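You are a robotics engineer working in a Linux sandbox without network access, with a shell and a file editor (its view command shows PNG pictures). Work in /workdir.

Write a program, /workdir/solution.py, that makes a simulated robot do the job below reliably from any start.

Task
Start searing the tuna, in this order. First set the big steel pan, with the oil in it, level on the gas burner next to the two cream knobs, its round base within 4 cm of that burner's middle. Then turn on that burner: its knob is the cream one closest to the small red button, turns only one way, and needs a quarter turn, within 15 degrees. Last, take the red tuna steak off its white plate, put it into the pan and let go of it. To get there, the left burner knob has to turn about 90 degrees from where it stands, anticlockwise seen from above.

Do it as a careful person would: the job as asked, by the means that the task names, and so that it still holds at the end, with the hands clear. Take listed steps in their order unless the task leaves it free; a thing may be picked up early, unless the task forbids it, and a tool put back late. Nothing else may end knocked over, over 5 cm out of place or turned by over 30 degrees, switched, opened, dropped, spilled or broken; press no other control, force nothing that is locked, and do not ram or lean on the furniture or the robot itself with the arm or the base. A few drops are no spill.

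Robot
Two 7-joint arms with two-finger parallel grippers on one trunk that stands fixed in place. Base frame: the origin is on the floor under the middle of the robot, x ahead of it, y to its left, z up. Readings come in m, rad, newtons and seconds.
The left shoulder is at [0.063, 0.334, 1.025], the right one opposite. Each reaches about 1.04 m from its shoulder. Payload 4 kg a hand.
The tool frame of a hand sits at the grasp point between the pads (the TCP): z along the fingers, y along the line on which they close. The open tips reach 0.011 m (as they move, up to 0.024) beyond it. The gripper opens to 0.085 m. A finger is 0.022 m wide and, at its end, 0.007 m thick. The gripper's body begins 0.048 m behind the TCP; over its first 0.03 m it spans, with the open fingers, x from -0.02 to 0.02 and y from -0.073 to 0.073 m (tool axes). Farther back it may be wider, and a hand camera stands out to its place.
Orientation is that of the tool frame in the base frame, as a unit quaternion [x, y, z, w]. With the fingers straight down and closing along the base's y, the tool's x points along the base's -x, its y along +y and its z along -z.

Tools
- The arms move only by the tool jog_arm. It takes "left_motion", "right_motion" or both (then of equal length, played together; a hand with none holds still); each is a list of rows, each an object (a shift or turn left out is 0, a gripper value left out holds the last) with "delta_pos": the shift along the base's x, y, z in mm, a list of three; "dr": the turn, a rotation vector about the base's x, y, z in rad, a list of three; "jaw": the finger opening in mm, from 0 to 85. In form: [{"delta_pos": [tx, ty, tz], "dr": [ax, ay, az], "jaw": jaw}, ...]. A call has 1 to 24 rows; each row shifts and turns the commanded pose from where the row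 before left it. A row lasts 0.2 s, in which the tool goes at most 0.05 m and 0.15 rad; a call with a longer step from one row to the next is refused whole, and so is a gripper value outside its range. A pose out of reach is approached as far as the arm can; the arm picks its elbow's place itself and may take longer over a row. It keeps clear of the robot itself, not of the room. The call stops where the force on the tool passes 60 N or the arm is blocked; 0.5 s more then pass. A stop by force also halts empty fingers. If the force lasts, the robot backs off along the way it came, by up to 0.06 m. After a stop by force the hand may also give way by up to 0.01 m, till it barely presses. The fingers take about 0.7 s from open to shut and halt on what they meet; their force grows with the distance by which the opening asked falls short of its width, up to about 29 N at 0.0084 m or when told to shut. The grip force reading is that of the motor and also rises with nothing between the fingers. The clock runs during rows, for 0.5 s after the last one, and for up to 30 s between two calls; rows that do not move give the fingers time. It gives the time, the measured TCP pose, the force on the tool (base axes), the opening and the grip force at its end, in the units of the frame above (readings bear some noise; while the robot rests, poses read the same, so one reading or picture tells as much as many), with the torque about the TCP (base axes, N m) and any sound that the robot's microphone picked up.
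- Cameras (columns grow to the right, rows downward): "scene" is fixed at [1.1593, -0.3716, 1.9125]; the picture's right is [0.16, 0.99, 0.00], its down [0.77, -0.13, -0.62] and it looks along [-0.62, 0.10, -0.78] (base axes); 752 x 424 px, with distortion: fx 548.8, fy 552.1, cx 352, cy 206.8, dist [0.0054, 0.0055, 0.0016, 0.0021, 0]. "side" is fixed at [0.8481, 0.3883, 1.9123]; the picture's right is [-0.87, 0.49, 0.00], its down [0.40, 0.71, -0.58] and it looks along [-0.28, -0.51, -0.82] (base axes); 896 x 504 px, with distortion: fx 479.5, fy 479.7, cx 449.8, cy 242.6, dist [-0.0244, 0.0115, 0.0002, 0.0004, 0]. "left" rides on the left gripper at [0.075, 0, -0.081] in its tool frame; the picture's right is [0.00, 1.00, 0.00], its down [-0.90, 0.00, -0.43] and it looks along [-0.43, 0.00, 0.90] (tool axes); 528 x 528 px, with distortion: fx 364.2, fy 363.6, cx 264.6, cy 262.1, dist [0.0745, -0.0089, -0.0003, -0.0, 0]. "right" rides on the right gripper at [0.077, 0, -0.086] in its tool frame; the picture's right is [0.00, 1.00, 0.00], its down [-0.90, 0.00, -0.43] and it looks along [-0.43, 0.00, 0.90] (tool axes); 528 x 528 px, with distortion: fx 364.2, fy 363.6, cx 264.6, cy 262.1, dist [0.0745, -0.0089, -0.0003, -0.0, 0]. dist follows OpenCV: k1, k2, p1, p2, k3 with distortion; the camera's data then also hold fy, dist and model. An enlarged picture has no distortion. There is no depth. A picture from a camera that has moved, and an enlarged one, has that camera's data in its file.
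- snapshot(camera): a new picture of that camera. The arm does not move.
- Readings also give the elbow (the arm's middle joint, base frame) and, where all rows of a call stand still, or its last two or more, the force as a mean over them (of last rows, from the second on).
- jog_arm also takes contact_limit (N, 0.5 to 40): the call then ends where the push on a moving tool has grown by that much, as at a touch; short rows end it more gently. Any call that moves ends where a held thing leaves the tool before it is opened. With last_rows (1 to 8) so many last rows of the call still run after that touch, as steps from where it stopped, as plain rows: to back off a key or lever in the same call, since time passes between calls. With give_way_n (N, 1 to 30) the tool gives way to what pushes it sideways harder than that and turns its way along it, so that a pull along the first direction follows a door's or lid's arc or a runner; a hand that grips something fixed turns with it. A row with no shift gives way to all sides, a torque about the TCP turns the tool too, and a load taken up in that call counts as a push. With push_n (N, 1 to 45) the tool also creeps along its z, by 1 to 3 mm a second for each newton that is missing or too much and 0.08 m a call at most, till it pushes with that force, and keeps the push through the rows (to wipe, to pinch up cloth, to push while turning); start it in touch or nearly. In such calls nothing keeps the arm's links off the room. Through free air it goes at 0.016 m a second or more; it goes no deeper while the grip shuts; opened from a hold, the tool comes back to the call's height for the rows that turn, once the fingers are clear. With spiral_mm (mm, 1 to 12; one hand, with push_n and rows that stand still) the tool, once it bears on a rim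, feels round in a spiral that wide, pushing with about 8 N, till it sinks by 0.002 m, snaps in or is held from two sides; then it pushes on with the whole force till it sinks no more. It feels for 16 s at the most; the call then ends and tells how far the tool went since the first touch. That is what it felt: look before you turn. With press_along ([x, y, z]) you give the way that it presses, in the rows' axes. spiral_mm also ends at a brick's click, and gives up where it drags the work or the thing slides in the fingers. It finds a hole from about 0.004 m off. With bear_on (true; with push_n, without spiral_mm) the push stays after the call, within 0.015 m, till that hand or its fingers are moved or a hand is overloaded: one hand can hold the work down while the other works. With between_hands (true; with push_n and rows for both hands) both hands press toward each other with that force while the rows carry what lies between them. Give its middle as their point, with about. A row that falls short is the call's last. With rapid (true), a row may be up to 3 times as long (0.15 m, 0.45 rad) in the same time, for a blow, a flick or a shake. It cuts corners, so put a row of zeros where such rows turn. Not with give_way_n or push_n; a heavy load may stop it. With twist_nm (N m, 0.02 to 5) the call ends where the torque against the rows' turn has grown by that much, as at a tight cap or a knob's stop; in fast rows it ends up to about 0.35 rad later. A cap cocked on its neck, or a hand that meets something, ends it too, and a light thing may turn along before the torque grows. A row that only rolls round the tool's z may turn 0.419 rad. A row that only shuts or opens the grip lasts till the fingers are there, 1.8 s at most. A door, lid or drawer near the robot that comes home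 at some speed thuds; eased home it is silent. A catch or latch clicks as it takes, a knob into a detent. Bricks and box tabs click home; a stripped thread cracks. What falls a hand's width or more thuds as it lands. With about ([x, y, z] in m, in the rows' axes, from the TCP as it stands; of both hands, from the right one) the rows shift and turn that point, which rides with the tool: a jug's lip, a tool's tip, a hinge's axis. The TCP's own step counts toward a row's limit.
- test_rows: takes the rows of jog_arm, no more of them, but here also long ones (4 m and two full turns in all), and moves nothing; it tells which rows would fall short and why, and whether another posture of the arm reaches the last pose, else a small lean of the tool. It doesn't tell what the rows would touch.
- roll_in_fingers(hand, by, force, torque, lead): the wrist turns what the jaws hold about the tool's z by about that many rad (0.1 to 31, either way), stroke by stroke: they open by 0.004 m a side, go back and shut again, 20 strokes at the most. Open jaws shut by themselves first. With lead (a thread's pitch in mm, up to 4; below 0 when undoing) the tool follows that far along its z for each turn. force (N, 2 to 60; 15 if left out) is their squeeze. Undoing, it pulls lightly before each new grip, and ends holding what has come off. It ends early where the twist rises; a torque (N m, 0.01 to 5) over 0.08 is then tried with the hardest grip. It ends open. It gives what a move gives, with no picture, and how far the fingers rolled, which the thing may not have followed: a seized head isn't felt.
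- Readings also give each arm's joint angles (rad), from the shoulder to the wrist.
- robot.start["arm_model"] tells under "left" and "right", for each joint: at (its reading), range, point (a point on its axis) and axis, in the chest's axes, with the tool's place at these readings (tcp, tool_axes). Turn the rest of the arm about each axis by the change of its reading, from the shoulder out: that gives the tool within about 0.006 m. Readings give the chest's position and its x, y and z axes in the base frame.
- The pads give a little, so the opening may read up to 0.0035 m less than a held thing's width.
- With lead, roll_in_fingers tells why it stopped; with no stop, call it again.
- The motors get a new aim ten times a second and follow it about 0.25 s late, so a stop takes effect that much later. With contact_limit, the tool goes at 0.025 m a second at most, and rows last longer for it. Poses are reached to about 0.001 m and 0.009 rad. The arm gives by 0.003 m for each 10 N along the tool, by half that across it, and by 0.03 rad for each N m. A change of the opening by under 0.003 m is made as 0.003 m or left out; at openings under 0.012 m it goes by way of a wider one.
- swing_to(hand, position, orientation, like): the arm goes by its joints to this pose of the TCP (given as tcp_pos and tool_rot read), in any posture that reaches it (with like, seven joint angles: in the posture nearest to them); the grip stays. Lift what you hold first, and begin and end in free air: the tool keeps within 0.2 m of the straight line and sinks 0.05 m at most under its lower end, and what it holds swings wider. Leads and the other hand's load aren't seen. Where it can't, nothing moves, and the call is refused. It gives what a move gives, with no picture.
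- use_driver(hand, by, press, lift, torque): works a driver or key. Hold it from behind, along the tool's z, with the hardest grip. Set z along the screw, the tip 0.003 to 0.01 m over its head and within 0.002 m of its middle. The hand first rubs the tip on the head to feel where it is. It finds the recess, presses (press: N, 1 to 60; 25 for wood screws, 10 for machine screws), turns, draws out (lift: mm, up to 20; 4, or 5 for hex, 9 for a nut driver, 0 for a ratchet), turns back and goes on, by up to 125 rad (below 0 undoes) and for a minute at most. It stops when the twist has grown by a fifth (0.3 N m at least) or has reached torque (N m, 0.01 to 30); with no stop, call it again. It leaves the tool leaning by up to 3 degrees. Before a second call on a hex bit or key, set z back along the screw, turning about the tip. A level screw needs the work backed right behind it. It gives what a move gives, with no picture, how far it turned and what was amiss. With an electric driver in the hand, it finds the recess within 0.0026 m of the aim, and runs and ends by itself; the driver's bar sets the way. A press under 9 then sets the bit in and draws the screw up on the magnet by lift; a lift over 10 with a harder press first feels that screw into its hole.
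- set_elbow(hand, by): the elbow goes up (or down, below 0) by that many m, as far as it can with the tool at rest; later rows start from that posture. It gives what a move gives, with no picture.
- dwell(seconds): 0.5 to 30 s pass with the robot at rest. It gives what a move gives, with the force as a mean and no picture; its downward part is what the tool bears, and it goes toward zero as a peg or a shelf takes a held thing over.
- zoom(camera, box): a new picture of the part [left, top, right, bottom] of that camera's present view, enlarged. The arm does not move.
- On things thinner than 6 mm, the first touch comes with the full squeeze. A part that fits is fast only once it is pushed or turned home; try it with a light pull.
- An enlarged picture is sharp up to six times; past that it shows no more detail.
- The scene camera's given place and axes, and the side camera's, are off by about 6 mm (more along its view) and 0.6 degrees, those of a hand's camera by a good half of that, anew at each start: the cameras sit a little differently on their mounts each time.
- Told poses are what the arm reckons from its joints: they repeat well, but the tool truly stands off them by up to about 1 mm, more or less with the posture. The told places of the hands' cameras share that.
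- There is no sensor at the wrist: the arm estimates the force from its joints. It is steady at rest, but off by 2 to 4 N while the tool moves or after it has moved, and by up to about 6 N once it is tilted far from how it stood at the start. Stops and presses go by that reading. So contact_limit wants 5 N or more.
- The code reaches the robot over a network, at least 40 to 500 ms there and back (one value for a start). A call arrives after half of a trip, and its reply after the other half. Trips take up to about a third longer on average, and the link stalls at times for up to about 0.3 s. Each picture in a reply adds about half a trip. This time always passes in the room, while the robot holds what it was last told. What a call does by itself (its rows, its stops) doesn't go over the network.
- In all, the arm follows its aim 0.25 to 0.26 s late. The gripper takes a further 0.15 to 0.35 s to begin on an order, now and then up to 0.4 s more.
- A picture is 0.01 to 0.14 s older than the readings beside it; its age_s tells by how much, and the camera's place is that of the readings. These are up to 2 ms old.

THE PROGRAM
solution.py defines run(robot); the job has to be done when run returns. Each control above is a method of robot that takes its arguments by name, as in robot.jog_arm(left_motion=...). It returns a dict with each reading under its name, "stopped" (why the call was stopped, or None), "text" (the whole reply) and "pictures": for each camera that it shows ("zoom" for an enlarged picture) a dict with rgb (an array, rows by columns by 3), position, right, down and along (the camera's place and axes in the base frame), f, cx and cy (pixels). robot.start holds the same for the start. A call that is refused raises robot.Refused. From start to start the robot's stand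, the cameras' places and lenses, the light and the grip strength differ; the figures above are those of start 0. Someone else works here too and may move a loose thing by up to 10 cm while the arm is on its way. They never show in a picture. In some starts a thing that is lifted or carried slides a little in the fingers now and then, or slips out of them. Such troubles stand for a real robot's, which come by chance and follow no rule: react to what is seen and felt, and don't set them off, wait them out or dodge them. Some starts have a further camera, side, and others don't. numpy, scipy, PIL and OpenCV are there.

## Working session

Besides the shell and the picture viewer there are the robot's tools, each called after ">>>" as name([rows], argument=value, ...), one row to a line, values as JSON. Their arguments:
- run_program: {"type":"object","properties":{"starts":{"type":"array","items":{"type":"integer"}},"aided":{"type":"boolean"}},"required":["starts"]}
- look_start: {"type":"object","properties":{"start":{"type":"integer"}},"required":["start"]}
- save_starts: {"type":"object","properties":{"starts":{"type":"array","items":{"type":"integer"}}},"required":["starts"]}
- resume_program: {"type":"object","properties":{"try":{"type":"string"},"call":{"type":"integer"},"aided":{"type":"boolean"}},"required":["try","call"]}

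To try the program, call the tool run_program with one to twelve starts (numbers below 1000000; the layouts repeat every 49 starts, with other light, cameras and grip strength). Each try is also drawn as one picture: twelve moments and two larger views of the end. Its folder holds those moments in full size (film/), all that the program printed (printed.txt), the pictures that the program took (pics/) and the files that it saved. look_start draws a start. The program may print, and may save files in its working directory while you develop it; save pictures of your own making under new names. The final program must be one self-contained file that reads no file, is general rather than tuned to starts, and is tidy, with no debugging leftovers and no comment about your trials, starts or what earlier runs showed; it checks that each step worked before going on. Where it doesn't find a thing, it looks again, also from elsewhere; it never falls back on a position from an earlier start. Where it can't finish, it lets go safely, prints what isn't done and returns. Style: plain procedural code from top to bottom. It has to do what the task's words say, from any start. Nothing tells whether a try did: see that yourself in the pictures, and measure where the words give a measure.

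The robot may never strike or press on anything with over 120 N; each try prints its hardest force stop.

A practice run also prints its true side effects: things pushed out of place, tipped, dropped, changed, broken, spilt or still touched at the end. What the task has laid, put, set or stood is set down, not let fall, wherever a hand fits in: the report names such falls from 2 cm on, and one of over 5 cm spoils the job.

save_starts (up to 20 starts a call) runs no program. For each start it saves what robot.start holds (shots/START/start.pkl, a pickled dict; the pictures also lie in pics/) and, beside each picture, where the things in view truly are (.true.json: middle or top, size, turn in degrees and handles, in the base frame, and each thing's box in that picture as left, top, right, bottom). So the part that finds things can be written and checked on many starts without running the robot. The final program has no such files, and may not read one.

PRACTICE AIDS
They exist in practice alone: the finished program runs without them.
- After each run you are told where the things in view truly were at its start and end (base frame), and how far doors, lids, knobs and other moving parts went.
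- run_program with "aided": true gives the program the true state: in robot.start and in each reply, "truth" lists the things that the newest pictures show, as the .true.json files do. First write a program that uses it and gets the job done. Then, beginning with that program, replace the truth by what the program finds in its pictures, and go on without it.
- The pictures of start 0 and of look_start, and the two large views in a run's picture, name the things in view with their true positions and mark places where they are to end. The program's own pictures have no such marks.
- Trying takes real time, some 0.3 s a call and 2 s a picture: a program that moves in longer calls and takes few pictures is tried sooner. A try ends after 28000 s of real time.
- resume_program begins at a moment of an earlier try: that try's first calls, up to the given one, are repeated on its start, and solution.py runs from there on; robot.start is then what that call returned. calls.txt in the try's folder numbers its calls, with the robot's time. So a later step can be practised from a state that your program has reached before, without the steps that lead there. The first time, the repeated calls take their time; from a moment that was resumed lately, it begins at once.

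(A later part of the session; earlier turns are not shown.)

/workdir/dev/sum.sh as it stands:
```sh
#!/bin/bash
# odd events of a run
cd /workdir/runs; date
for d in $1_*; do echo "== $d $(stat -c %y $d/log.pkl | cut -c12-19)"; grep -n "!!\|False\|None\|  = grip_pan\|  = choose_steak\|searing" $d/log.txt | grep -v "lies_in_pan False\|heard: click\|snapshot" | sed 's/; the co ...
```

>>> run_program(starts=[100,101,102,103,104,105,106,107,108,109,110,111])

```text
start 100: the program ran to its end; ended at 147 s after 81 calls; force stops 0; side effects: something was spilt; picture: runs/018_start100/film.png
truly, at the start (base frame, m): saute pan middle [0.357, -0.406, 0.993], turned -142.0 degrees; left burner top [0.443, -0.087, 0.932], turned -90.0 degrees; left burner knob middle [0.505, 0.125, 0.926], turned to 0.0 degrees (shut 0.0, open 180.0); tuna steak middle [0.471, 0.335, 0.928]; saute pan top [0.435, -0.345, 0.935], turned -90.0 degrees; right burner knob middle [0.385, 0.125, 0.926], turned to 0.0 degrees (shut 0.0, open 180.0); burner grate middle [0.443, -0.087, 0.92], turned -89.0 degrees; drip bowl middle [0.443, -0.087, 0.893], turned -90.0 degrees; burner grate middle [0.443, -0.371, 0.92], turned -90.0 degrees; pilot igniter button middle [0.592, 0.125, 0.923], slid to -0.0 (shut 0.0, open 0.005); peppered tuna plate middle [0.465, 0.335, 0.922], turned -70.0 degrees; drip bowl middle [0.443, -0.371, 0.893], turned -90.0 degrees
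truly, at the end (base frame, m): saute pan middle [0.369, -0.154, 0.993], turned -142.0 degrees; left burner top [0.443, -0.087, 0.932], turned -90.0 degrees; left burner knob middle [0.505, 0.125, 0.926], turned to 90.2 degrees (shut 0.0, open 180.0); tuna steak middle [0.442, -0.091, 0.949]; saute pan top [0.447, -0.093, 0.935], turned -90.0 degrees; burner grate middle [0.443, -0.371, 0.92], turned -90.0 degrees; right burner knob middle [0.385, 0.125, 0.926], turned to 0.0 degrees (shut 0.0, open 180.0); drip bowl middle [0.443, -0.371, 0.893], turned -90.0 degrees; burner grate middle [0.443, -0.087, 0.92], turned -89.0 degrees; drip bowl middle [0.443, -0.087, 0.893], turned -90.0 degrees; pilot igniter button middle [0.592, 0.125, 0.923], slid to -0.0 (shut 0.0, open 0.005); peppered tuna plate middle [0.465, 0.335, 0.922], turned -70.0 degrees
truly, parts that move: left burner knob turns from 0 (shut) to 180 (open) degrees: 0 at the start, 0 to 90.2 on the way, 90.2 at the end; right burner knob turns from 0 (shut) to 180 (open) degrees: 0 at the start, 0 to 0 on the way, 0 at the end; pilot igniter button slides from 0 (shut) to 5 (open) mm: -0 at the start, -0 to -0 on the way, -0 at the end; timer dial turns from 0 (shut) to 240 (open) degrees: 0 at the start, 0 to 0 on the way, 0 at the end; timer start button slides from 0 (shut) to 2 (open) mm: -0 at the start, -0 to -0 on the way, -0 at the end
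Done: the tuna lies in the pan on the lit burner.

start 101: the program ran to its end; ended at 146 s after 81 calls; force stops 0; side effects: none; picture: runs/018_start101/film.png
truly, at the start (base frame, m): saute pan middle [0.457, -0.406, 0.993], turned -142.0 degrees; left burner top [0.543, -0.087, 0.932], turned -90.0 degrees; left burner knob middle [0.605, 0.125, 0.926], turned to 0.0 degrees (shut 0.0, open 180.0); tuna steak middle [0.571, 0.335, 0.928]; saute pan top [0.535, -0.345, 0.935], turned -90.0 degrees; right burner knob middle [0.485, 0.125, 0.926], turned to 0.0 degrees (shut 0.0, open 180.0); burner grate middle [0.543, -0.087, 0.92], turned -89.0 degrees; drip bowl middle [0.543, -0.087, 0.893], turned -90.0 degrees; burner grate middle [0.543, -0.371, 0.92], turned -90.0 degrees; peppered tuna plate middle [0.565, 0.335, 0.922], turned -70.0 degrees
truly, at the end (base frame, m): saute pan middle [0.469, -0.154, 0.993], turned -142.0 degrees; left burner top [0.543, -0.087, 0.932], turned -90.0 degrees; left burner knob middle [0.605, 0.125, 0.926], turned to 89.8 degrees (shut 0.0, open 180.0); tuna steak middle [0.541, -0.09, 0.949]; saute pan top [0.547, -0.093, 0.935], turned -90.0 degrees; right burner knob middle [0.485, 0.125, 0.926], turned to 0.0 degrees (shut 0.0, open 180.0); burner grate middle [0.543, -0.371, 0.92], turned -90.0 degrees; burner grate middle [0.543, -0.087, 0.92], turned -89.0 degrees; drip bowl middle [0.543, -0.371, 0.893], turned -90.0 degrees; pilot igniter button middle [0.692, 0.125, 0.923], slid to -0.0 (shut 0.0, open 0.005)
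truly, parts that move: left burner knob turns from 0 (shut) to 180 (open) degrees: 0 at the start, 0 to 89.8 on the way, 89.8 at the end; right burner knob turns from 0 (shut) to 180 (open) degrees: 0 at the start, 0 to 0 on the way, 0 at the end; pilot igniter button slides from 0 (shut) to 5 (open) mm: -0 at the start, -0 to -0 on the way, -0 at the end; timer dial turns from 0 (shut) to 240 (open) degrees: 0 at the start, 0 to 0 on the way, 0 at the end; timer start button slides from 0 (shut) to 2 (open) mm: -0 at the start, -0 to -0 on the way, -0 at the end; top island drawer slides from 0 (shut) to 475 (open) mm: 0 at the start, 0 to 0 on the way, 0 at the end; oven mode dial turns from 0 (shut) to 270 (open) degrees: 0 at the start, 0 to 0 on the way, 0 at the end
Done: the tuna lies in the pan on the lit burner.

start 102: the program ran to its end; ended at 127 s after 80 calls; force stops 0; side effects: none; picture: runs/018_start102/film.png
truly, at the start (base frame, m): saute pan middle [0.408, -0.356, 0.993], turned -142.0 degrees; left burner top [0.493, -0.037, 0.932], turned -90.0 degrees; left burner knob middle [0.555, 0.175, 0.926], turned to 0.0 degrees (shut 0.0, open 180.0); tuna steak middle [0.521, 0.385, 0.928]; saute pan top [0.485, -0.295, 0.935], turned -90.0 degrees; right burner knob middle [0.435, 0.175, 0.926], turned to 0.0 degrees (shut 0.0, open 180.0); burner grate middle [0.493, -0.037, 0.92], turned -89.0 degrees; drip bowl middle [0.493, -0.037, 0.893], turned -90.0 degrees; burner grate middle [0.493, -0.321, 0.92], turned -90.0 degrees; peppered tuna plate middle [0.515, 0.385, 0.922], turned -70.0 degrees; drip bowl middle [0.493, -0.321, 0.893], turned -90.0 degrees; pilot igniter button middle [0.642, 0.175, 0.923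], slid to -0.0 (shut 0.0, open 0.005)
truly, at the end (base frame, m): saute pan middle [0.415, -0.103, 0.993], turned -142.0 degrees; left burner top [0.493, -0.037, 0.932], turned -90.0 degrees; left burner knob middle [0.555, 0.175, 0.926], turned to 90.3 degrees (shut 0.0, open 180.0); tuna steak middle [0.488, -0.04, 0.949]; saute pan top [0.492, -0.042, 0.935], turned -90.0 degrees; burner grate middle [0.493, -0.321, 0.92], turned -90.0 degrees; right burner knob middle [0.435, 0.175, 0.926], turned to 0.0 degrees (shut 0.0, open 180.0); drip bowl middle [0.493, -0.321, 0.893], turned -90.0 degrees; burner grate middle [0.493, -0.037, 0.92], turned -89.0 degrees; drip bowl middle [0.493, -0.037, 0.893], turned -90.0 degrees; pilot igniter button middle [0.642, 0.175, 0.923], slid to -0.0 (shut 0.0, open 0.005)
truly, parts that move: left burner knob turns from 0 (shut) to 180 (open) degrees: 0 at the start, 0 to 90.4 on the way, 90.3 at the end; right burner knob turns from 0 (shut) to 180 (open) degrees: 0 at the start, 0 to 0 on the way, 0 at the end; pilot igniter button slides from 0 (shut) to 5 (open) mm: -0 at the start, -0 to -0 on the way, -0 at the end; timer dial turns from 0 (shut) to 240 (open) degrees: 0 at the start, 0 to 0 on the way, 0 at the end; timer start button slides from 0 (shut) to 2 (open) mm: -0 at the start, -0 to -0 on the way, -0 at the end
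Done: the tuna lies in the pan on the lit burner.

start 103: the program ran to its end; ended at 131 s after 80 calls; force stops 0; side effects: none; picture: runs/018_start103/film.png
truly, at the start (base frame, m): saute pan middle [0.407, -0.406, 0.993], turned -142.0 degrees; left burner top [0.493, -0.087, 0.932], turned -90.0 degrees; left burner knob middle [0.555, 0.125, 0.926], turned to 0.0 degrees (shut 0.0, open 180.0); tuna steak middle [0.521, 0.335, 0.928]; saute pan top [0.485, -0.345, 0.935], turned -90.0 degrees; right burner knob middle [0.435, 0.125, 0.926], turned to 0.0 degrees (shut 0.0, open 180.0); burner grate middle [0.493, -0.087, 0.92], turned -89.0 degrees; drip bowl middle [0.493, -0.087, 0.893], turned -90.0 degrees; burner grate middle [0.493, -0.371, 0.92], turned -90.0 degrees; peppered tuna plate middle [0.515, 0.335, 0.922], turned -70.0 degrees; pilot igniter button middle [0.642, 0.125, 0.923], slid to -0.0 (shut 0.0, open 0.005); drip bowl middle [0.493, -0.371, 0.893], turned -90.0 degrees
truly, at the end (base frame, m): saute pan middle [0.416, -0.153, 0.993], turned -142.0 degrees; left burner top [0.493, -0.087, 0.932], turned -90.0 degrees; left burner knob middle [0.555, 0.125, 0.926], turned to 90.2 degrees (shut 0.0, open 180.0); tuna steak middle [0.486, -0.088, 0.949]; saute pan top [0.493, -0.092, 0.935], turned -90.0 degrees; right burner knob middle [0.435, 0.125, 0.926], turned to 0.0 degrees (shut 0.0, open 180.0); burner grate middle [0.493, -0.371, 0.92], turned -90.0 degrees; drip bowl middle [0.493, -0.371, 0.893], turned -90.0 degrees; burner grate middle [0.493, -0.087, 0.92], turned -89.0 degrees; drip bowl middle [0.493, -0.087, 0.893], turned -90.0 degrees; pilot igniter button middle [0.642,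 0.125, 0.923], slid to -0.0 (shut 0.0, open 0.005)
truly, parts that move: left burner knob turns from 0 (shut) to 180 (open) degrees: 0 at the start, 0 to 90.2 on the way, 90.2 at the end; right burner knob turns from 0 (shut) to 180 (open) degrees: 0 at the start, 0 to 0 on the way, 0 at the end; pilot igniter button slides from 0 (shut) to 5 (open) mm: -0 at the start, -0 to -0 on the way, -0 at the end; timer dial turns from 0 (shut) to 240 (open) degrees: 0 at the start, 0 to 0 on the way, 0 at the end; timer start button slides from 0 (shut) to 2 (open) mm: -0 at the start, -0 to -0 on the way, -0 at the end; oven mode dial turns from 0 (shut) to 270 (open) degrees: 0 at the start, 0 to 0 on the way, 0 at the end
Done: the tuna lies in the pan on the lit burner.

start 104: the program ran to its end; ended at 158 s after 81 calls; force stops 0; side effects: none; picture: runs/018_start104/film.png
truly, at the start (base frame, m): saute pan middle [0.457, -0.456, 0.993], turned -142.0 degrees; left burner top [0.543, -0.137, 0.932], turned -90.0 degrees; left burner knob middle [0.605, 0.075, 0.926], turned to 0.0 degrees (shut 0.0, open 180.0); tuna steak middle [0.571, 0.285, 0.928]; saute pan top [0.535, -0.395, 0.935], turned -90.0 degrees; right burner knob middle [0.485, 0.075, 0.926], turned to 0.0 degrees (shut 0.0, open 180.0); burner grate middle [0.543, -0.137, 0.92], turned -89.0 degrees; drip bowl middle [0.543, -0.137, 0.893], turned -90.0 degrees; peppered tuna plate middle [0.565, 0.285, 0.922], turned -70.0 degrees
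truly, at the end (base frame, m): saute pan middle [0.464, -0.203, 0.993], turned -142.0 degrees; left burner top [0.543, -0.137, 0.932], turned -90.0 degrees; left burner knob middle [0.605, 0.075, 0.926], turned to 90.1 degrees (shut 0.0, open 180.0); tuna steak middle [0.537, -0.14, 0.949]; saute pan top [0.541, -0.142, 0.935], turned -90.0 degrees; right burner knob middle [0.485, 0.075, 0.926], turned to 0.0 degrees (shut 0.0, open 180.0); burner grate middle [0.543, -0.137, 0.92], turned -89.0 degrees; burner grate middle [0.543, -0.421, 0.92], turned -90.0 degrees; drip bowl middle [0.543, -0.137, 0.893], turned -90.0 degrees; drip bowl middle [0.543, -0.421, 0.893], turned -90.0 degrees; pilot igniter button middle [0.692, 0.075, 0.923], slid to -0.0 (shut 0.0, open 0.005)
truly, parts that move: left burner knob turns from 0 (shut) to 180 (open) degrees: 0 at the start, 0 to 90.1 on the way, 90.1 at the end; right burner knob turns from 0 (shut) to 180 (open) degrees: 0 at the start, 0 to 0 on the way, 0 at the end; pilot igniter button slides from 0 (shut) to 5 (open) mm: -0 at the start, -0 to -0 on the way, -0 at the end; timer dial turns from 0 (shut) to 240 (open) degrees: 0 at the start, 0 to 0 on the way, 0 at the end; timer start button slides from 0 (shut) to 2 (open) mm: -0 at the start, -0 to -0 on the way, -0 at the end; oven mode dial turns from 0 (shut) to 270 (open) degrees: 0 at the start, 0 to 0 on the way, 0 at the end
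Done: the tuna lies in the pan on the lit burner.

start 105: the program ran to its end; ended at 134 s after 81 calls; force stops 0; side effects: none; picture: runs/018_start105/film.png
truly, at the start (base frame, m): saute pan middle [0.358, -0.356, 0.993], turned -142.0 degrees; left burner top [0.443, -0.037, 0.932], turned -90.0 degrees; left burner knob middle [0.505, 0.175, 0.926], turned to 0.0 degrees (shut 0.0, open 180.0); tuna steak middle [0.471, 0.385, 0.928]; saute pan top [0.435, -0.295, 0.935], turned -90.0 degrees; right burner knob middle [0.385, 0.175, 0.926], turned to 0.0 degrees (shut 0.0, open 180.0); burner grate middle [0.443, -0.037, 0.92], turned -89.0 degrees; burner grate middle [0.443, -0.321, 0.92], turned -90.0 degrees; drip bowl middle [0.443, -0.037, 0.893], turned -90.0 degrees; drip bowl middle [0.443, -0.321, 0.893], turned -90.0 degrees; pilot igniter button middle [0.592, 0.175, 0.923], slid to -0.0 (shut 0.0, open 0.005); peppered tuna plate middle [0.465, 0.385, 0.922], turned -70.0 degrees
truly, at the end (base frame, m): saute pan middle [0.369, -0.104, 0.993], turned -142.0 degrees; left burner top [0.443, -0.037, 0.932], turned -90.0 degrees; left burner knob middle [0.505, 0.175, 0.926], turned to 89.4 degrees (shut 0.0, open 180.0); tuna steak middle [0.442, -0.041, 0.949]; saute pan top [0.446, -0.043, 0.935], turned -90.0 degrees; burner grate middle [0.443, -0.321, 0.92], turned -90.0 degrees; right burner knob middle [0.385, 0.175, 0.926], turned to 0.0 degrees (shut 0.0, open 180.0); drip bowl middle [0.443, -0.321, 0.893], turned -90.0 degrees; burner grate middle [0.443, -0.037, 0.92], turned -89.0 degrees; drip bowl middle [0.443, -0.037, 0.893], turned -90.0 degrees; pilot igniter button middle [0.592,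 0.175, 0.923], slid to -0.0 (shut 0.0, open 0.005)
truly, parts that move: left burner knob turns from 0 (shut) to 180 (open) degrees: 0 at the start, 0 to 89.4 on the way, 89.4 at the end; right burner knob turns from 0 (shut) to 180 (open) degrees: 0 at the start, 0 to 0 on the way, 0 at the end; pilot igniter button slides from 0 (shut) to 5 (open) mm: -0 at the start, -0 to -0 on the way, -0 at the end; timer dial turns from 0 (shut) to 240 (open) degrees: 0 at the start, 0 to 0 on the way, 0 at the end; timer start button slides from 0 (shut) to 2 (open) mm: -0 at the start, -0 to -0 on the way, -0 at the end
Done: the tuna lies in the pan on the lit burner.

start 106: the program ran to its end; ended at 127 s after 80 calls; force stops 0; side effects: none; picture: runs/018_start106/film.png
truly, at the start (base frame, m): saute pan middle [0.357, -0.406, 0.993], turned -142.0 degrees; left burner top [0.443, -0.087, 0.932], turned -90.0 degrees; left burner knob middle [0.505, 0.125, 0.926], turned to 0.0 degrees (shut 0.0, open 180.0); tuna steak middle [0.471, 0.335, 0.928]; saute pan top [0.435, -0.345, 0.935], turned -90.0 degrees; right burner knob middle [0.385, 0.125, 0.926], turned to 0.0 degrees (shut 0.0, open 180.0); burner grate middle [0.443, -0.087, 0.92], turned -89.0 degrees; drip bowl middle [0.443, -0.087, 0.893], turned -90.0 degrees; pilot igniter button middle [0.592, 0.125, 0.923], slid to -0.0 (shut 0.0, open 0.005); peppered tuna plate middle [0.465, 0.335, 0.922], turned -70.0 degrees; burner grate middle [0.443, -0.371, 0.92], turned -90.0 degrees; drip bowl middle [0.443, -0.371, 0.893], turned -90.0 degrees
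truly, at the end (base frame, m): saute pan middle [0.366, -0.152, 0.993], turned -142.0 degrees; left burner top [0.443, -0.087, 0.932], turned -90.0 degrees; left burner knob middle [0.505, 0.125, 0.926], turned to 89.7 degrees (shut 0.0, open 180.0); tuna steak middle [0.438, -0.088, 0.949]; saute pan top [0.444, -0.092, 0.935], turned -90.0 degrees; burner grate middle [0.443, -0.371, 0.92], turned -90.0 degrees; right burner knob middle [0.385, 0.125, 0.926], turned to 0.0 degrees (shut 0.0, open 180.0); drip bowl middle [0.443, -0.371, 0.893], turned -90.0 degrees; burner grate middle [0.443, -0.087, 0.92], turned -89.0 degrees; drip bowl middle [0.443, -0.087, 0.893], turned -90.0 degrees; pilot igniter button middle [0.592, 0.125, 0.923], slid to -0.0 (shut 0.0, open 0.005); peppered tuna plate middle [0.465, 0.335, 0.922], turned -70.0 degrees
truly, parts that move: left burner knob turns from 0 (shut) to 180 (open) degrees: 0 at the start, 0 to 89.7 on the way, 89.7 at the end; right burner knob turns from 0 (shut) to 180 (open) degrees: 0 at the start, 0 to 0 on the way, 0 at the end; pilot igniter button slides from 0 (shut) to 5 (open) mm: -0 at the start, -0 to -0 on the way, -0 at the end; timer dial turns from 0 (shut) to 240 (open) degrees: 0 at the start, 0 to 0 on the way, 0 at the end; timer start button slides from 0 (shut) to 2 (open) mm: -0 at the start, -0 to -0 on the way, -0 at the end
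Done: the tuna lies in the pan on the lit burner.

start 107: the program ran to its end; ended at 150 s after 81 calls; force stops 0; side effects: none; picture: runs/018_start107/film.png
truly, at the start (base frame, m): saute pan middle [0.457, -0.406, 0.993], turned -142.0 degrees; left burner top [0.543, -0.087, 0.932], turned -90.0 degrees; left burner knob middle [0.605, 0.125, 0.926], turned to 0.0 degrees (shut 0.0, open 180.0); tuna steak middle [0.571, 0.335, 0.928]; saute pan top [0.535, -0.345, 0.935], turned -90.0 degrees; right burner knob middle [0.485, 0.125, 0.926], turned to 0.0 degrees (shut 0.0, open 180.0); burner grate middle [0.543, -0.087, 0.92], turned -89.0 degrees; drip bowl middle [0.543, -0.087, 0.893], turned -90.0 degrees; peppered tuna plate middle [0.565, 0.335, 0.922], turned -70.0 degrees
truly, at the end (base frame, m): saute pan middle [0.467, -0.153, 0.993], turned -143.0 degrees; left burner top [0.543, -0.087, 0.932], turned -90.0 degrees; left burner knob middle [0.605, 0.125, 0.926], turned to 89.4 degrees (shut 0.0, open 180.0); tuna steak middle [0.541, -0.09, 0.949]; saute pan top [0.545, -0.093, 0.935], turned -91.0 degrees; right burner knob middle [0.485, 0.125, 0.926], turned to 0.0 degrees (shut 0.0, open 180.0); burner grate middle [0.543, -0.371, 0.92], turned -90.0 degrees; burner grate middle [0.543, -0.087, 0.92], turned -89.0 degrees; drip bowl middle [0.543, -0.371, 0.893], turned -90.0 degrees; drip bowl middle [0.543, -0.087, 0.893], turned -90.0 degrees; pilot igniter button middle [0.692, 0.125, 0.923], slid to -0.0 (shut 0.0, open 0.005)
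truly, parts that move: left burner knob turns from 0 (shut) to 180 (open) degrees: 0 at the start, 0 to 89.4 on the way, 89.4 at the end; right burner knob turns from 0 (shut) to 180 (open) degrees: 0 at the start, 0 to 0 on the way, 0 at the end; pilot igniter button slides from 0 (shut) to 5 (open) mm: -0 at the start, -0 to -0 on the way, -0 at the end; timer dial turns from 0 (shut) to 240 (open) degrees: 0 at the start, 0 to 0 on the way, 0 at the end; timer start button slides from 0 (shut) to 2 (open) mm: -0 at the start, -0 to -0 on the way, -0 at the end; top island drawer slides from 0 (shut) to 475 (open) mm: 0 at the start, 0 to 0 on the way, 0 at the end; oven mode dial turns from 0 (shut) to 270 (open) degrees: 0 at the start, 0 to 0 on the way, 0 at the end
Done: the tuna lies in the pan on the lit burner.

start 108: the program ran to its end; ended at 132 s after 81 calls; force stops 0; side effects: none; picture: runs/018_start108/film.png
truly, at the start (base frame, m): saute pan middle [0.408, -0.356, 0.993], turned -142.0 degrees; left burner top [0.493, -0.037, 0.932], turned -90.0 degrees; left burner knob middle [0.555, 0.175, 0.926], turned to 0.0 degrees (shut 0.0, open 180.0); tuna steak middle [0.521, 0.385, 0.928]; saute pan top [0.485, -0.295, 0.935], turned -90.0 degrees; right burner knob middle [0.435, 0.175, 0.926], turned to 0.0 degrees (shut 0.0, open 180.0); burner grate middle [0.493, -0.037, 0.92], turned -89.0 degrees; drip bowl middle [0.493, -0.037, 0.893], turned -90.0 degrees; burner grate middle [0.493, -0.321, 0.92], turned -90.0 degrees; drip bowl middle [0.493, -0.321, 0.893], turned -90.0 degrees; pilot igniter button middle [0.642, 0.175, 0.923], slid to -0.0 (shut 0.0, open 0.005); peppered tuna plate middle [0.515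, 0.385, 0.922], turned -70.0 degrees
truly, at the end (base frame, m): saute pan middle [0.417, -0.105, 0.993], turned -142.0 degrees; left burner top [0.493, -0.037, 0.932], turned -90.0 degrees; left burner knob middle [0.555, 0.175, 0.926], turned to 90.0 degrees (shut 0.0, open 180.0); tuna steak middle [0.488, -0.043, 0.949]; saute pan top [0.495, -0.045, 0.935], turned -90.0 degrees; burner grate middle [0.493, -0.321, 0.92], turned -90.0 degrees; right burner knob middle [0.435, 0.175, 0.926], turned to 0.0 degrees (shut 0.0, open 180.0); drip bowl middle [0.493, -0.321, 0.893], turned -90.0 degrees; burner grate middle [0.493, -0.037, 0.92], turned -89.0 degrees; drip bowl middle [0.493, -0.037, 0.893], turned -90.0 degrees; pilot igniter button middle [0.642, 0.175, 0.923], slid to -0.0 (shut 0.0, open 0.005)
truly, parts that move: left burner knob turns from 0 (shut) to 180 (open) degrees: 0 at the start, 0 to 90 on the way, 90 at the end; right burner knob turns from 0 (shut) to 180 (open) degrees: 0 at the start, 0 to 0 on the way, 0 at the end; pilot igniter button slides from 0 (shut) to 5 (open) mm: -0 at the start, -0 to -0 on the way, -0 at the end; timer dial turns from 0 (shut) to 240 (open) degrees: 0 at the start, 0 to 0 on the way, 0 at the end; timer start button slides from 0 (shut) to 2 (open) mm: -0 at the start, -0 to -0 on the way, -0 at the end; oven mode dial turns from 0 (shut) to 270 (open) degrees: 0 at the start, 0 to 0 on the way, 0 at the end
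Done: the tuna lies in the pan on the lit burner.

start 109: the program ran to its end; ended at 128 s after 80 calls; force stops 0; side effects: none; picture: runs/018_start109/film.png
truly, at the start (base frame, m): saute pan middle [0.407, -0.406, 0.993], turned -142.0 degrees; left burner top [0.493, -0.087, 0.932], turned -90.0 degrees; left burner knob middle [0.555, 0.125, 0.926], turned to 0.0 degrees (shut 0.0, open 180.0); tuna steak middle [0.521, 0.335, 0.928]; saute pan top [0.485, -0.345, 0.935], turned -90.0 degrees; right burner knob middle [0.435, 0.125, 0.926], turned to 0.0 degrees (shut 0.0, open 180.0); burner grate middle [0.493, -0.087, 0.92], turned -89.0 degrees; drip bowl middle [0.493, -0.087, 0.893], turned -90.0 degrees; peppered tuna plate middle [0.515, 0.335, 0.922], turned -70.0 degrees; burner grate middle [0.493, -0.371, 0.92], turned -90.0 degrees; drip bowl middle [0.493, -0.371, 0.893], turned -90.0 degrees; pilot igniter button middle [0.642, 0.125, 0.923], slid to -0.0 (shut 0.0, open 0.005)
truly, at the end (base frame, m): saute pan middle [0.419, -0.155, 0.993], turned -141.0 degrees; left burner top [0.493, -0.087, 0.932], turned -90.0 degrees; left burner knob middle [0.555, 0.125, 0.926], turned to 89.6 degrees (shut 0.0, open 180.0); tuna steak middle [0.489, -0.091, 0.949]; saute pan top [0.496, -0.093, 0.935], turned -89.0 degrees; right burner knob middle [0.435, 0.125, 0.926], turned to 0.0 degrees (shut 0.0, open 180.0); burner grate middle [0.493, -0.371, 0.92], turned -90.0 degrees; drip bowl middle [0.493, -0.371, 0.893], turned -90.0 degrees; burner grate middle [0.493, -0.087, 0.92], turned -89.0 degrees; pilot igniter button middle [0.642, 0.125, 0.923], slid to -0.0 (shut 0.0, open 0.005)
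truly, parts that move: left burner knob turns from 0 (shut) to 180 (open) degrees: 0 at the start, 0 to 89.6 on the way, 89.6 at the end; right burner knob turns from 0 (shut) to 180 (open) degrees: 0 at the start, 0 to 0 on the way, 0 at the end; pilot igniter button slides from 0 (shut) to 5 (open) mm: -0 at the start, -0 to -0 on the way, -0 at the end; timer dial turns from 0 (shut) to 240 (open) degrees: 0 at the start, 0 to 0 on the way, 0 at the end; timer start button slides from 0 (shut) to 2 (open) mm: -0 at the start, -0 to -0 on the way, -0 at the end; oven mode dial turns from 0 (shut) to 270 (open) degrees: 0 at the start, 0 to 0 on the way, 0 at the end
Done: the tuna lies in the pan on the lit burner.

start 110: the program ran to its end; ended at 148 s after 80 calls; force stops 0; side effects: none; picture: runs/018_start110/film.png
truly, at the start (base frame, m): saute pan middle [0.457, -0.456, 0.993], turned -142.0 degrees; left burner top [0.543, -0.137, 0.932], turned -90.0 degrees; left burner knob middle [0.605, 0.075, 0.926], turned to 0.0 degrees (shut 0.0, open 180.0); tuna steak middle [0.571, 0.285, 0.928]; saute pan top [0.535, -0.395, 0.935], turned -90.0 degrees; right burner knob middle [0.485, 0.075, 0.926], turned to 0.0 degrees (shut 0.0, open 180.0); burner grate middle [0.543, -0.137, 0.92], turned -89.0 degrees; drip bowl middle [0.543, -0.137, 0.893], turned -90.0 degrees; peppered tuna plate middle [0.565, 0.285, 0.922], turned -70.0 degrees
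truly, at the end (base frame, m): saute pan middle [0.468, -0.205, 0.993], turned -142.0 degrees; left burner top [0.543, -0.137, 0.932], turned -90.0 degrees; left burner knob middle [0.605, 0.075, 0.926], turned to 90.3 degrees (shut 0.0, open 180.0); tuna steak middle [0.541, -0.143, 0.949]; saute pan top [0.546, -0.144, 0.935], turned -90.0 degrees; right burner knob middle [0.485, 0.075, 0.926], turned to 0.0 degrees (shut 0.0, open 180.0); burner grate middle [0.543, -0.137, 0.92], turned -89.0 degrees; burner grate middle [0.543, -0.421, 0.92], turned -90.0 degrees; drip bowl middle [0.543, -0.137, 0.893], turned -90.0 degrees; drip bowl middle [0.543, -0.421, 0.893], turned -90.0 degrees; pilot igniter button middle [0.692, 0.075, 0.923], slid to -0.0 (shut 0.0, open 0.005)
truly, parts that move: left burner knob turns from 0 (shut) to 180 (open) degrees: 0 at the start, 0 to 90.3 on the way, 90.3 at the end; right burner knob turns from 0 (shut) to 180 (open) degrees: 0 at the start, 0 to 0 on the way, 0 at the end; pilot igniter button slides from 0 (shut) to 5 (open) mm: -0 at the start, -0 to -0 on the way, -0 at the end; timer dial turns from 0 (shut) to 240 (open) degrees: 0 at the start, 0 to 0 on the way, 0 at the end; timer start button slides from 0 (shut) to 2 (open) mm: -0 at the start, -0 to -0 on the way, -0 at the end; top island drawer slides from 0 (shut) to 475 (open) mm: 0 at the start, 0 to 0 on the way, 0 at the end; oven mode dial turns from 0 (shut) to 270 (open) degrees: 0 at the start, 0 to 0 on the way, 0 at the end
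Done: the tuna lies in the pan on the lit burner.

start 111: the program ran to its end; ended at 137 s after 81 calls; force stops 0; side effects: none; picture: runs/018_start111/film.png
truly, at the start (base frame, m): saute pan middle [0.358, -0.356, 0.993], turned -142.0 degrees; left burner top [0.443, -0.037, 0.932], turned -90.0 degrees; left burner knob middle [0.505, 0.175, 0.926], turned to 0.0 degrees (shut 0.0, open 180.0); tuna steak middle [0.471, 0.385, 0.928]; saute pan top [0.435, -0.295, 0.935], turned -90.0 degrees; right burner knob middle [0.385, 0.175, 0.926], turned to 0.0 degrees (shut 0.0, open 180.0); burner grate middle [0.443, -0.037, 0.92], turned -89.0 degrees; drip bowl middle [0.443, -0.037, 0.893], turned -90.0 degrees; burner grate middle [0.443, -0.321, 0.92], turned -90.0 degrees; pilot igniter button middle [0.592, 0.175, 0.923], slid to -0.0 (shut 0.0, open 0.005); drip bowl middle [0.443, -0.321, 0.893], turned -90.0 degrees; peppered tuna plate middle [0.465, 0.385, 0.922], turned -70.0 degrees
truly, at the end (base frame, m): saute pan middle [0.367, -0.102, 0.993], turned -142.0 degrees; left burner top [0.443, -0.037, 0.932], turned -90.0 degrees; left burner knob middle [0.505, 0.175, 0.926], turned to 89.8 degrees (shut 0.0, open 180.0); tuna steak middle [0.441, -0.039, 0.949]; saute pan top [0.445, -0.041, 0.935], turned -90.0 degrees; burner grate middle [0.443, -0.321, 0.92], turned -90.0 degrees; right burner knob middle [0.385, 0.175, 0.926], turned to 0.0 degrees (shut 0.0, open 180.0); drip bowl middle [0.443, -0.321, 0.893], turned -90.0 degrees; burner grate middle [0.443, -0.037, 0.92], turned -89.0 degrees; drip bowl middle [0.443, -0.037, 0.893], turned -90.0 degrees; pilot igniter button middle [0.592,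 0.175, 0.923], slid to -0.0 (shut 0.0, open 0.005)
truly, parts that move: left burner knob turns from 0 (shut) to 180 (open) degrees: 0 at the start, 0 to 89.8 on the way, 89.8 at the end; right burner knob turns from 0 (shut) to 180 (open) degrees: 0 at the start, 0 to 0 on the way, 0 at the end; pilot igniter button slides from 0 (shut) to 5 (open) mm: -0 at the start, -0 to -0 on the way, -0 at the end; timer dial turns from 0 (shut) to 240 (open) degrees: 0 at the start, 0 to 0 on the way, 0 at the end; timer start button slides from 0 (shut) to 2 (open) mm: -0 at the start, -0 to -0 on the way, -0 at the end
Done: the tuna lies in the pan on the lit burner.
```

```bash
cd /workdir/dev; ./sum.sh 018 | head -120; cd ../runs/018_start100; cat printed.txt; ls . film pics; cut -c1-230 log.txt | sed -n 45,200p
```

```text
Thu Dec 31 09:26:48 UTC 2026
== 018_start100 09:13:36
48:  = grip_pan [0.4336, -0.3448, 0.9989]
87:  = choose_steak_grip ([0.4972, 0.3262, 0.9355], -0.4142)
94:  !! stopped in row 11 (left hand): the force on the tool changed by as much as was asked
116:  = searing True
== 018_start101 09:11:29
48:  = grip_pan [0.5347, -0.3424, 0.9984]
87:  = choose_steak_grip ([0.5972, 0.3296, 0.9363], -0.3612)
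94:  !! stopped in row 11 (left hand): the force on the tool changed by as much as was asked
116:  = searing True
== 018_start102 09:10:34
48:  = grip_pan [0.4863, -0.2942, 1.0002]
86:  = choose_steak_grip ([0.5487, 0.3766, 0.9336], -0.4098)
93:  !! stopped in row 10 (left hand): the force on the tool changed by as much as was asked
115:  = searing True
== 018_start103 09:11:13
48:  = grip_pan [0.4865, -0.3443, 0.9993]
86:  = choose_steak_grip ([0.5464, 0.3273, 0.937], -0.3635)
93:  !! stopped in row 11 (left hand): the force on the tool changed by as much as was asked
115:  = searing True
== 018_start104 09:12:51
48:  = grip_pan [0.535, -0.3955, 0.9992]
87:  = choose_steak_grip ([0.5978, 0.2761, 0.9348], -0.4099)
94:  !! stopped in row 11 (left hand): the force on the tool changed by as much as was asked
116:  = searing True
== 018_start105 09:14:24
48:  = grip_pan [0.4335, -0.2948, 0.998]
87:  = choose_steak_grip ([0.4994, 0.3759, 0.9333], -0.3980)
94:  !! stopped in row 9 (left hand): the force on the tool changed by as much as was asked
116:  = searing True
== 018_start106 09:10:54
48:  = grip_pan [0.4363, -0.3446, 0.9995]
86:  = choose_steak_grip ([0.4975, 0.3262, 0.9359], -0.4144)
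93:  !! stopped in row 11 (left hand): the force on the tool changed by as much as was asked
115:  = searing True
== 018_start107 09:13:40
48:  = grip_pan [0.5347, -0.3433, 0.9998]
52:  !! stopped in row 14 (right hand): the force on the tool changed by as much as was asked
54:  !! stopped in row 3 (right hand): the force on the tool changed by as much as was asked
89:  = choose_steak_grip ([0.5976, 0.3261, 0.9349], -0.4159)
96:  !! stopped in row 12 (left hand): the force on the tool changed by as much as was asked
118:  = searing True
== 018_start108 09:14:06
48:  = grip_pan [0.483, -0.2953, 0.9993]
52:  !! stopped in row 13 (right hand): the force on the tool changed by as much as was asked
54:  !! stopped in row 4 (right hand): the force on the tool changed by as much as was asked
89:  = choose_steak_grip ([0.5491, 0.3759, 0.9337], -0.4117)
96:  !! stopped in row 10 (left hand): the force on the tool changed by as much as was asked
118:  = searing True
== 018_start109 09:11:55
48:  = grip_pan [0.4806, -0.3468, 1.0005]
86:  = choose_steak_grip ([0.5478, 0.3268, 0.9351], -0.3650)
93:  !! stopped in row 10 (left hand): the force on the tool changed by as much as was asked
115:  = searing True
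== 018_start110 09:12:53
48:  = grip_pan [0.5334, -0.396, 0.9997]
86:  = choose_steak_grip ([0.598, 0.2769, 0.9334], -0.3587)
93:  !! stopped in row 10 (left hand): the force on the tool changed by as much as was asked
115:  = searing True
== 018_start111 09:13:19
48:  = grip_pan [0.4349, -0.2941, 0.9995]
87:  = choose_steak_grip ([0.499, 0.3762, 0.9326], -0.3979)
94:  !! stopped in row 9 (left hand): the force on the tool changed by as much as was asked
116:  = searing True
Done: the tuna lies in the pan on the lit burner.
.:
calls.txt
film
film.png
log.pkl
log.txt
pics
printed.txt
solution.py

film:
00_0s.png
01_12s.png
02_23s.png
03_35s.png
04_50s.png
05_63s.png
06_75s.png
07_91s.png
08_103s.png
09_122s.png
10_137s.png
11_147s.png

pics:
000_left.json
000_left.png
000_right.json
000_right.png
000_scene.json
000_scene.png
000_side.json
000_side.png
005_left.json
005_left.png
007_left.json
007_left.png
010_left.json
010_left.png
013_left.json
013_left.png
015_left.json
015_left.png
017_left.json
017_left.png
020_left.json
020_left.png
023_left.json
023_left.png
025_left.json
025_left.png
028_scene.json
028_scene.png
029_side.json
029_side.png
030_left.json
030_left.png
031_right.json
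031_right.png
033_right.json
033_right.png
037_left.json
037_left.png
038_right.json
038_right.png
041_left.json
041_left.png
042_right.json
042_right.png
056_left.json
056_left.png
058_left.json
058_left.png
061_left.json
061_left.png
073_left.json
073_left.png
076_scene.json
076_scene.png
077_side.json
077_side.png
079_left.json
079_left.png
081_left.json
081_left.png
085_left.json
085_left.png
090_left.json
090_left.png
094_left.json
094_left.png
097_left.json
097_left.png
102_left.json
102_left.png
34 grip_pan<set_pan_on_burner snapshot right
  = fit_ring ([0.4396, -0.3468, 0.9989], 0.5362)
35 set_jaws<grip_pan t53 | l [0.4606,-0.2131,0.9821] F[1.4,2.1,0.4] q[0.9,0.8,-0.2,0.9,0.2,1.3,-0.8] w0.0068 g39.9 | r [0.3853,-0.4707,0.9831] F[0.8,0.3,1.2] q[-0.1,0.1,0.4,2.0,-0.2,0.9,0.3] w0.0075 g39.2
  = grip_pan [0.4336, -0.3448, 0.9989]
36 shift<carry_pan t55 | l [0.4612,-0.2137,1.0071] F[0.4,1.9,-6.8] q[0.9,0.8,-0.2,0.8,0.2,1.3,-0.8] w0.0068 g39.0 | r [0.3857,-0.471,1.0081] F[1.1,-1.3,-7.3] q[-0.1,0.0,0.4,2.0,-0.2,1.0,0.3] w0.0075 g39.4
37 shift<carry_pan t60 | l [0.4712,0.0397,1.0073] F[-2.7,1.4,-5.7] q[0.4,0.4,-0.3,1.6,0.1,1.0,-0.5] w0.0065 g39.7 | r [0.3962,-0.2179,1.008] F[-0.6,-3.9,-7.7] q[0.3,0.0,-0.1,2.0,0.0,0.9,-0.7] w0.0075 g39.5
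38 shift<carry_pan t63 | l [0.4718,0.0392,0.9823] F[-2.1,2.1,-1.4] q[0.4,0.4,-0.3,1.6,0.1,0.9,-0.5] w0.0065 g39.7 | r [0.3961,-0.2185,0.9831] F[0.6,-3.6,-3.7] q[0.3,0.0,-0.1,2.1,0.0,0.8,-0.8] w0.0075 g39.4
39 set_jaws<set_pan_on_burner t66 | l [0.4719,0.0393,0.9825] F[-0.3,0.4,-0.1] q[0.4,0.4,-0.3,1.6,0.1,0.9,-0.5] w0.0549 g0.1 | r [0.3962,-0.2177,0.983] F[0.9,-1.0,0.9] q[0.3,0.1,-0.1,2.1,0.1,0.8,-0.8] w0.0549 g0.0
40 shift<rise t68 | l [0.4718,0.0388,1.0987] F[0.3,0.4,0.7] q[0.4,0.3,-0.3,1.3,0.1,1.3,-0.5] w0.0549 g0.1 | r [0.3952,-0.2185,1.0997] F[0.7,0.5,1.0] q[0.3,-0.0,-0.1,1.8,0.0,1.2,-0.7] w0.0549 g0.1
41 shift<rise t69 | r [0.3953,-0.2184,1.1039] F[0.6,-1.1,1.0] q[0.3,-0.0,-0.1,1.7,0.0,1.2,-0.7] w0.0549 g0.0
42 move<stand_by t72 | r [0.3636,-0.3333,1.2143] F[-0.8,-0.4,0.0] q[0.2,-0.2,0.2,1.5,0.0,1.6,-0.0] w0.0853 g0.1
43 move<look t75 | l [0.4414,0.0123,1.188] F[0.6,0.5,0.7] q[-0.0,0.3,-0.6,1.2,-0.2,1.4,1.0] w0.0848 g0.1
44 look<pan_on_burner snapshot left
  = fit_ring ([0.4486, -0.0913, 0.9989], 0.6836)
45 move<look t79 | l [0.3489,-0.1072,1.1887] F[-1.1,-0.5,0.7] q[1.1,0.5,-0.3,0.9,0.6,1.7,-1.5] w0.0848 g0.0
46 look<pan_on_burner snapshot left
  = fit_ring ([0.4466, -0.0933, 0.9989], 0.7873)
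  = pan_on_burner [0.4476, -0.0923, 0.9989]
47 move<look t83 | l [0.468,0.0997,1.0652] F[-1.0,0.0,0.7] q[0.5,0.3,-0.1,1.4,0.2,1.4,-1.3] w0.0848 g0.0
48 look<knob_setting snapshot left
  = knob_setting -0.0002
49 move<turn_burner_on t85 | l [0.505,0.126,1.0602] F[-1.2,-0.2,-0.4] q[0.3,0.4,-0.3,1.3,0.1,1.5,-0.5] w0.0325 g0.0
50 move<turn_burner_on t87 | l [0.5038,0.1273,1.0049] F[-0.7,-0.1,0.6] q[0.3,0.5,-0.3,1.4,0.1,1.3,-0.5] w0.0325 g0.1
51 move<turn_burner_on t91 | l [0.5042,0.1253,0.9551] F[-0.1,1.1,-0.3] q[0.3,0.5,-0.3,1.5,0.1,1.2,-0.6] w0.0325 g0.0
52 set_jaws<turn_burner_on t93 | l [0.504,0.1257,0.9555] F[0.5,0.7,-0.2] q[0.3,0.5,-0.3,1.5,0.1,1.2,-0.6] w0.0127 g40.1
53 turn_burner_on t97 | l [0.5047,0.1246,0.9555] F[2.9,-1.9,0.3] q[0.5,0.5,0.1,1.5,-0.1,1.1,-1.9] w0.0127 g39.7
  !! heard: click
54 set_jaws<turn_burner_on t98 | l [0.5045,0.1253,0.9556] F[-0.1,0.7,0.4] q[0.5,0.5,0.1,1.5,-0.1,1.2,-1.9] w0.0317 g0.0
55 shift<rise t100 | l [0.5038,0.1253,1.0605] F[-1.0,0.5,0.0] q[0.5,0.4,0.1,1.3,-0.1,1.5,-2.0] w0.0317 g0.1
56 move<look t103 | l [0.4681,0.1004,1.0652] F[-0.4,-1.1,0.8] q[0.6,0.3,-0.0,1.4,0.2,1.3,-1.3] w0.0853 g0.0
57 look<knob_setting snapshot left
  = knob_setting 1.5731
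58 shift<rise t104 | l [0.4677,0.1005,1.105] F[-0.1,-1.0,0.0] q[0.6,0.3,-0.0,1.3,0.2,1.5,-1.3] w0.0853 g0.1
59 move<stand_by t107 | l [0.363,0.3333,1.2145] F[-0.1,-0.5,0.5] q[0.3,-0.2,0.2,1.5,0.1,1.6,-0.1] w0.0853 g0.0
60 overview<locate_steak snapshot scene
61 overview<locate_steak snapshot side
62 move<look t111 | l [0.4038,0.315,1.0904] F[-0.1,-1.0,0.8] q[0.3,-0.3,0.2,2.1,0.1,0.8,-0.1] w0.0853 g0.1
63 look<measure_steak snapshot left
64 move<look t113 | l [0.4157,0.3348,1.0831] F[-0.4,-0.3,0.8] q[0.3,-0.1,0.3,1.9,0.0,1.1,-0.0] w0.0853 g0.0
65 look<measure_steak snapshot left
  = measure_steak pts10057@[0.4687, 0.3359, 0.9355]
  = lies_in_pan False
  = choose_steak_grip ([0.4972, 0.3262, 0.9355], -0.4142)
66 move<grip_steak t115 | l [0.5097,0.3213,1.0598] F[-1.0,-0.3,0.4] q[0.2,0.3,0.3,1.4,-0.1,1.4,0.5] w0.0853 g0.0
67 move<grip_steak t117 | l [0.5087,0.3206,0.9649] F[-0.5,0.0,1.7] q[0.2,0.4,0.2,1.6,-0.1,1.1,0.5] w0.0853 g0.1
68 steak_still_there<grip_steak snapshot left
  = steak_still_there True
69 move<grip_steak t119 | l [0.5093,0.3215,0.9353] F[-0.5,-0.1,0.9] q[0.2,0.4,0.2,1.7,-0.1,1.0,0.5] w0.0853 g0.0
70 move<grip_steak t122 | l [0.5092,0.3213,0.9255] F[-1.6,0.2,1.2] q[0.2,0.5,0.2,1.7,-0.1,1.0,0.5] w0.0853 g0.5
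  !! stopped in row 11 (left hand): the force on the tool changed by as much as was asked; the commanded pose now lies on the row's line,as far along as the tool got
71 grip_steak<put_steak_in_pan t126 | l [0.4909,0.3285,0.9348] F[-1.2,-1.1,3.9] q[0.2,0.4,0.2,1.7,-0.1,1.0,0.5] w0.0543 g12.9
72 grip_steak<put_steak_in_pan snapshot left
  = holds_steak True
  = grip_steak True
73 lift_steak<carry_steak t130 | l [0.4232,0.3288,0.9912] F[-0.4,0.6,0.9] q[-0.8,0.4,-0.2,2.0,-0.8,1.2,2.4] w0.0541 g10.7
74 move<lift_steak t132 | l [0.4235,0.328,1.108] F[0.6,1.5,-2.4] q[-0.8,0.2,-0.2,1.8,-0.8,1.5,2.1] w0.0541 g10.2
75 lift_steak<carry_steak snapshot left
  = holds_steak True
  = lift_steak True
76 shift<bring_over_pan t137 | l [0.4435,-0.0757,1.1091] F[-0.1,1.8,-2.0] q[0.0,0.2,-0.6,1.8,-0.8,0.6,1.3] w0.0541 g10.5
77 bring_over_pan<carry_steak snapshot left
  = holds_steak True
  = fit_ring ([0.4466, -0.0923, 0.9989], 0.7799)
  = bring_over_pan [0.4476, -0.0923, 0.9989]
78 shift<carry_steak t140 | l [0.4427,-0.0759,1.0254] F[-0.1,2.8,-2.5] q[-0.1,0.4,-0.7,1.9,-1.0,0.4,1.6] w0.0541 g9.7
79 carry_steak<put_steak_in_pan t144 | l [0.4502,-0.103,1.0663] F[-1.0,0.8,1.1] q[0.7,0.5,-0.1,1.2,-0.1,1.3,0.5] w0.0853 g0.0
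  = carry_steak True
80 move<look t147 | l [0.3351,0.0354,1.228] F[0.7,0.5,1.7] q[0.7,-0.3,-0.1,1.7,-0.1,1.0,0.1] w0.0853 g0.0
81 look<searing snapshot left
  = fit_ring ([0.4466, -0.0903, 0.9989], 0.7881)
  = lies_in_pan True
  = searing True
```

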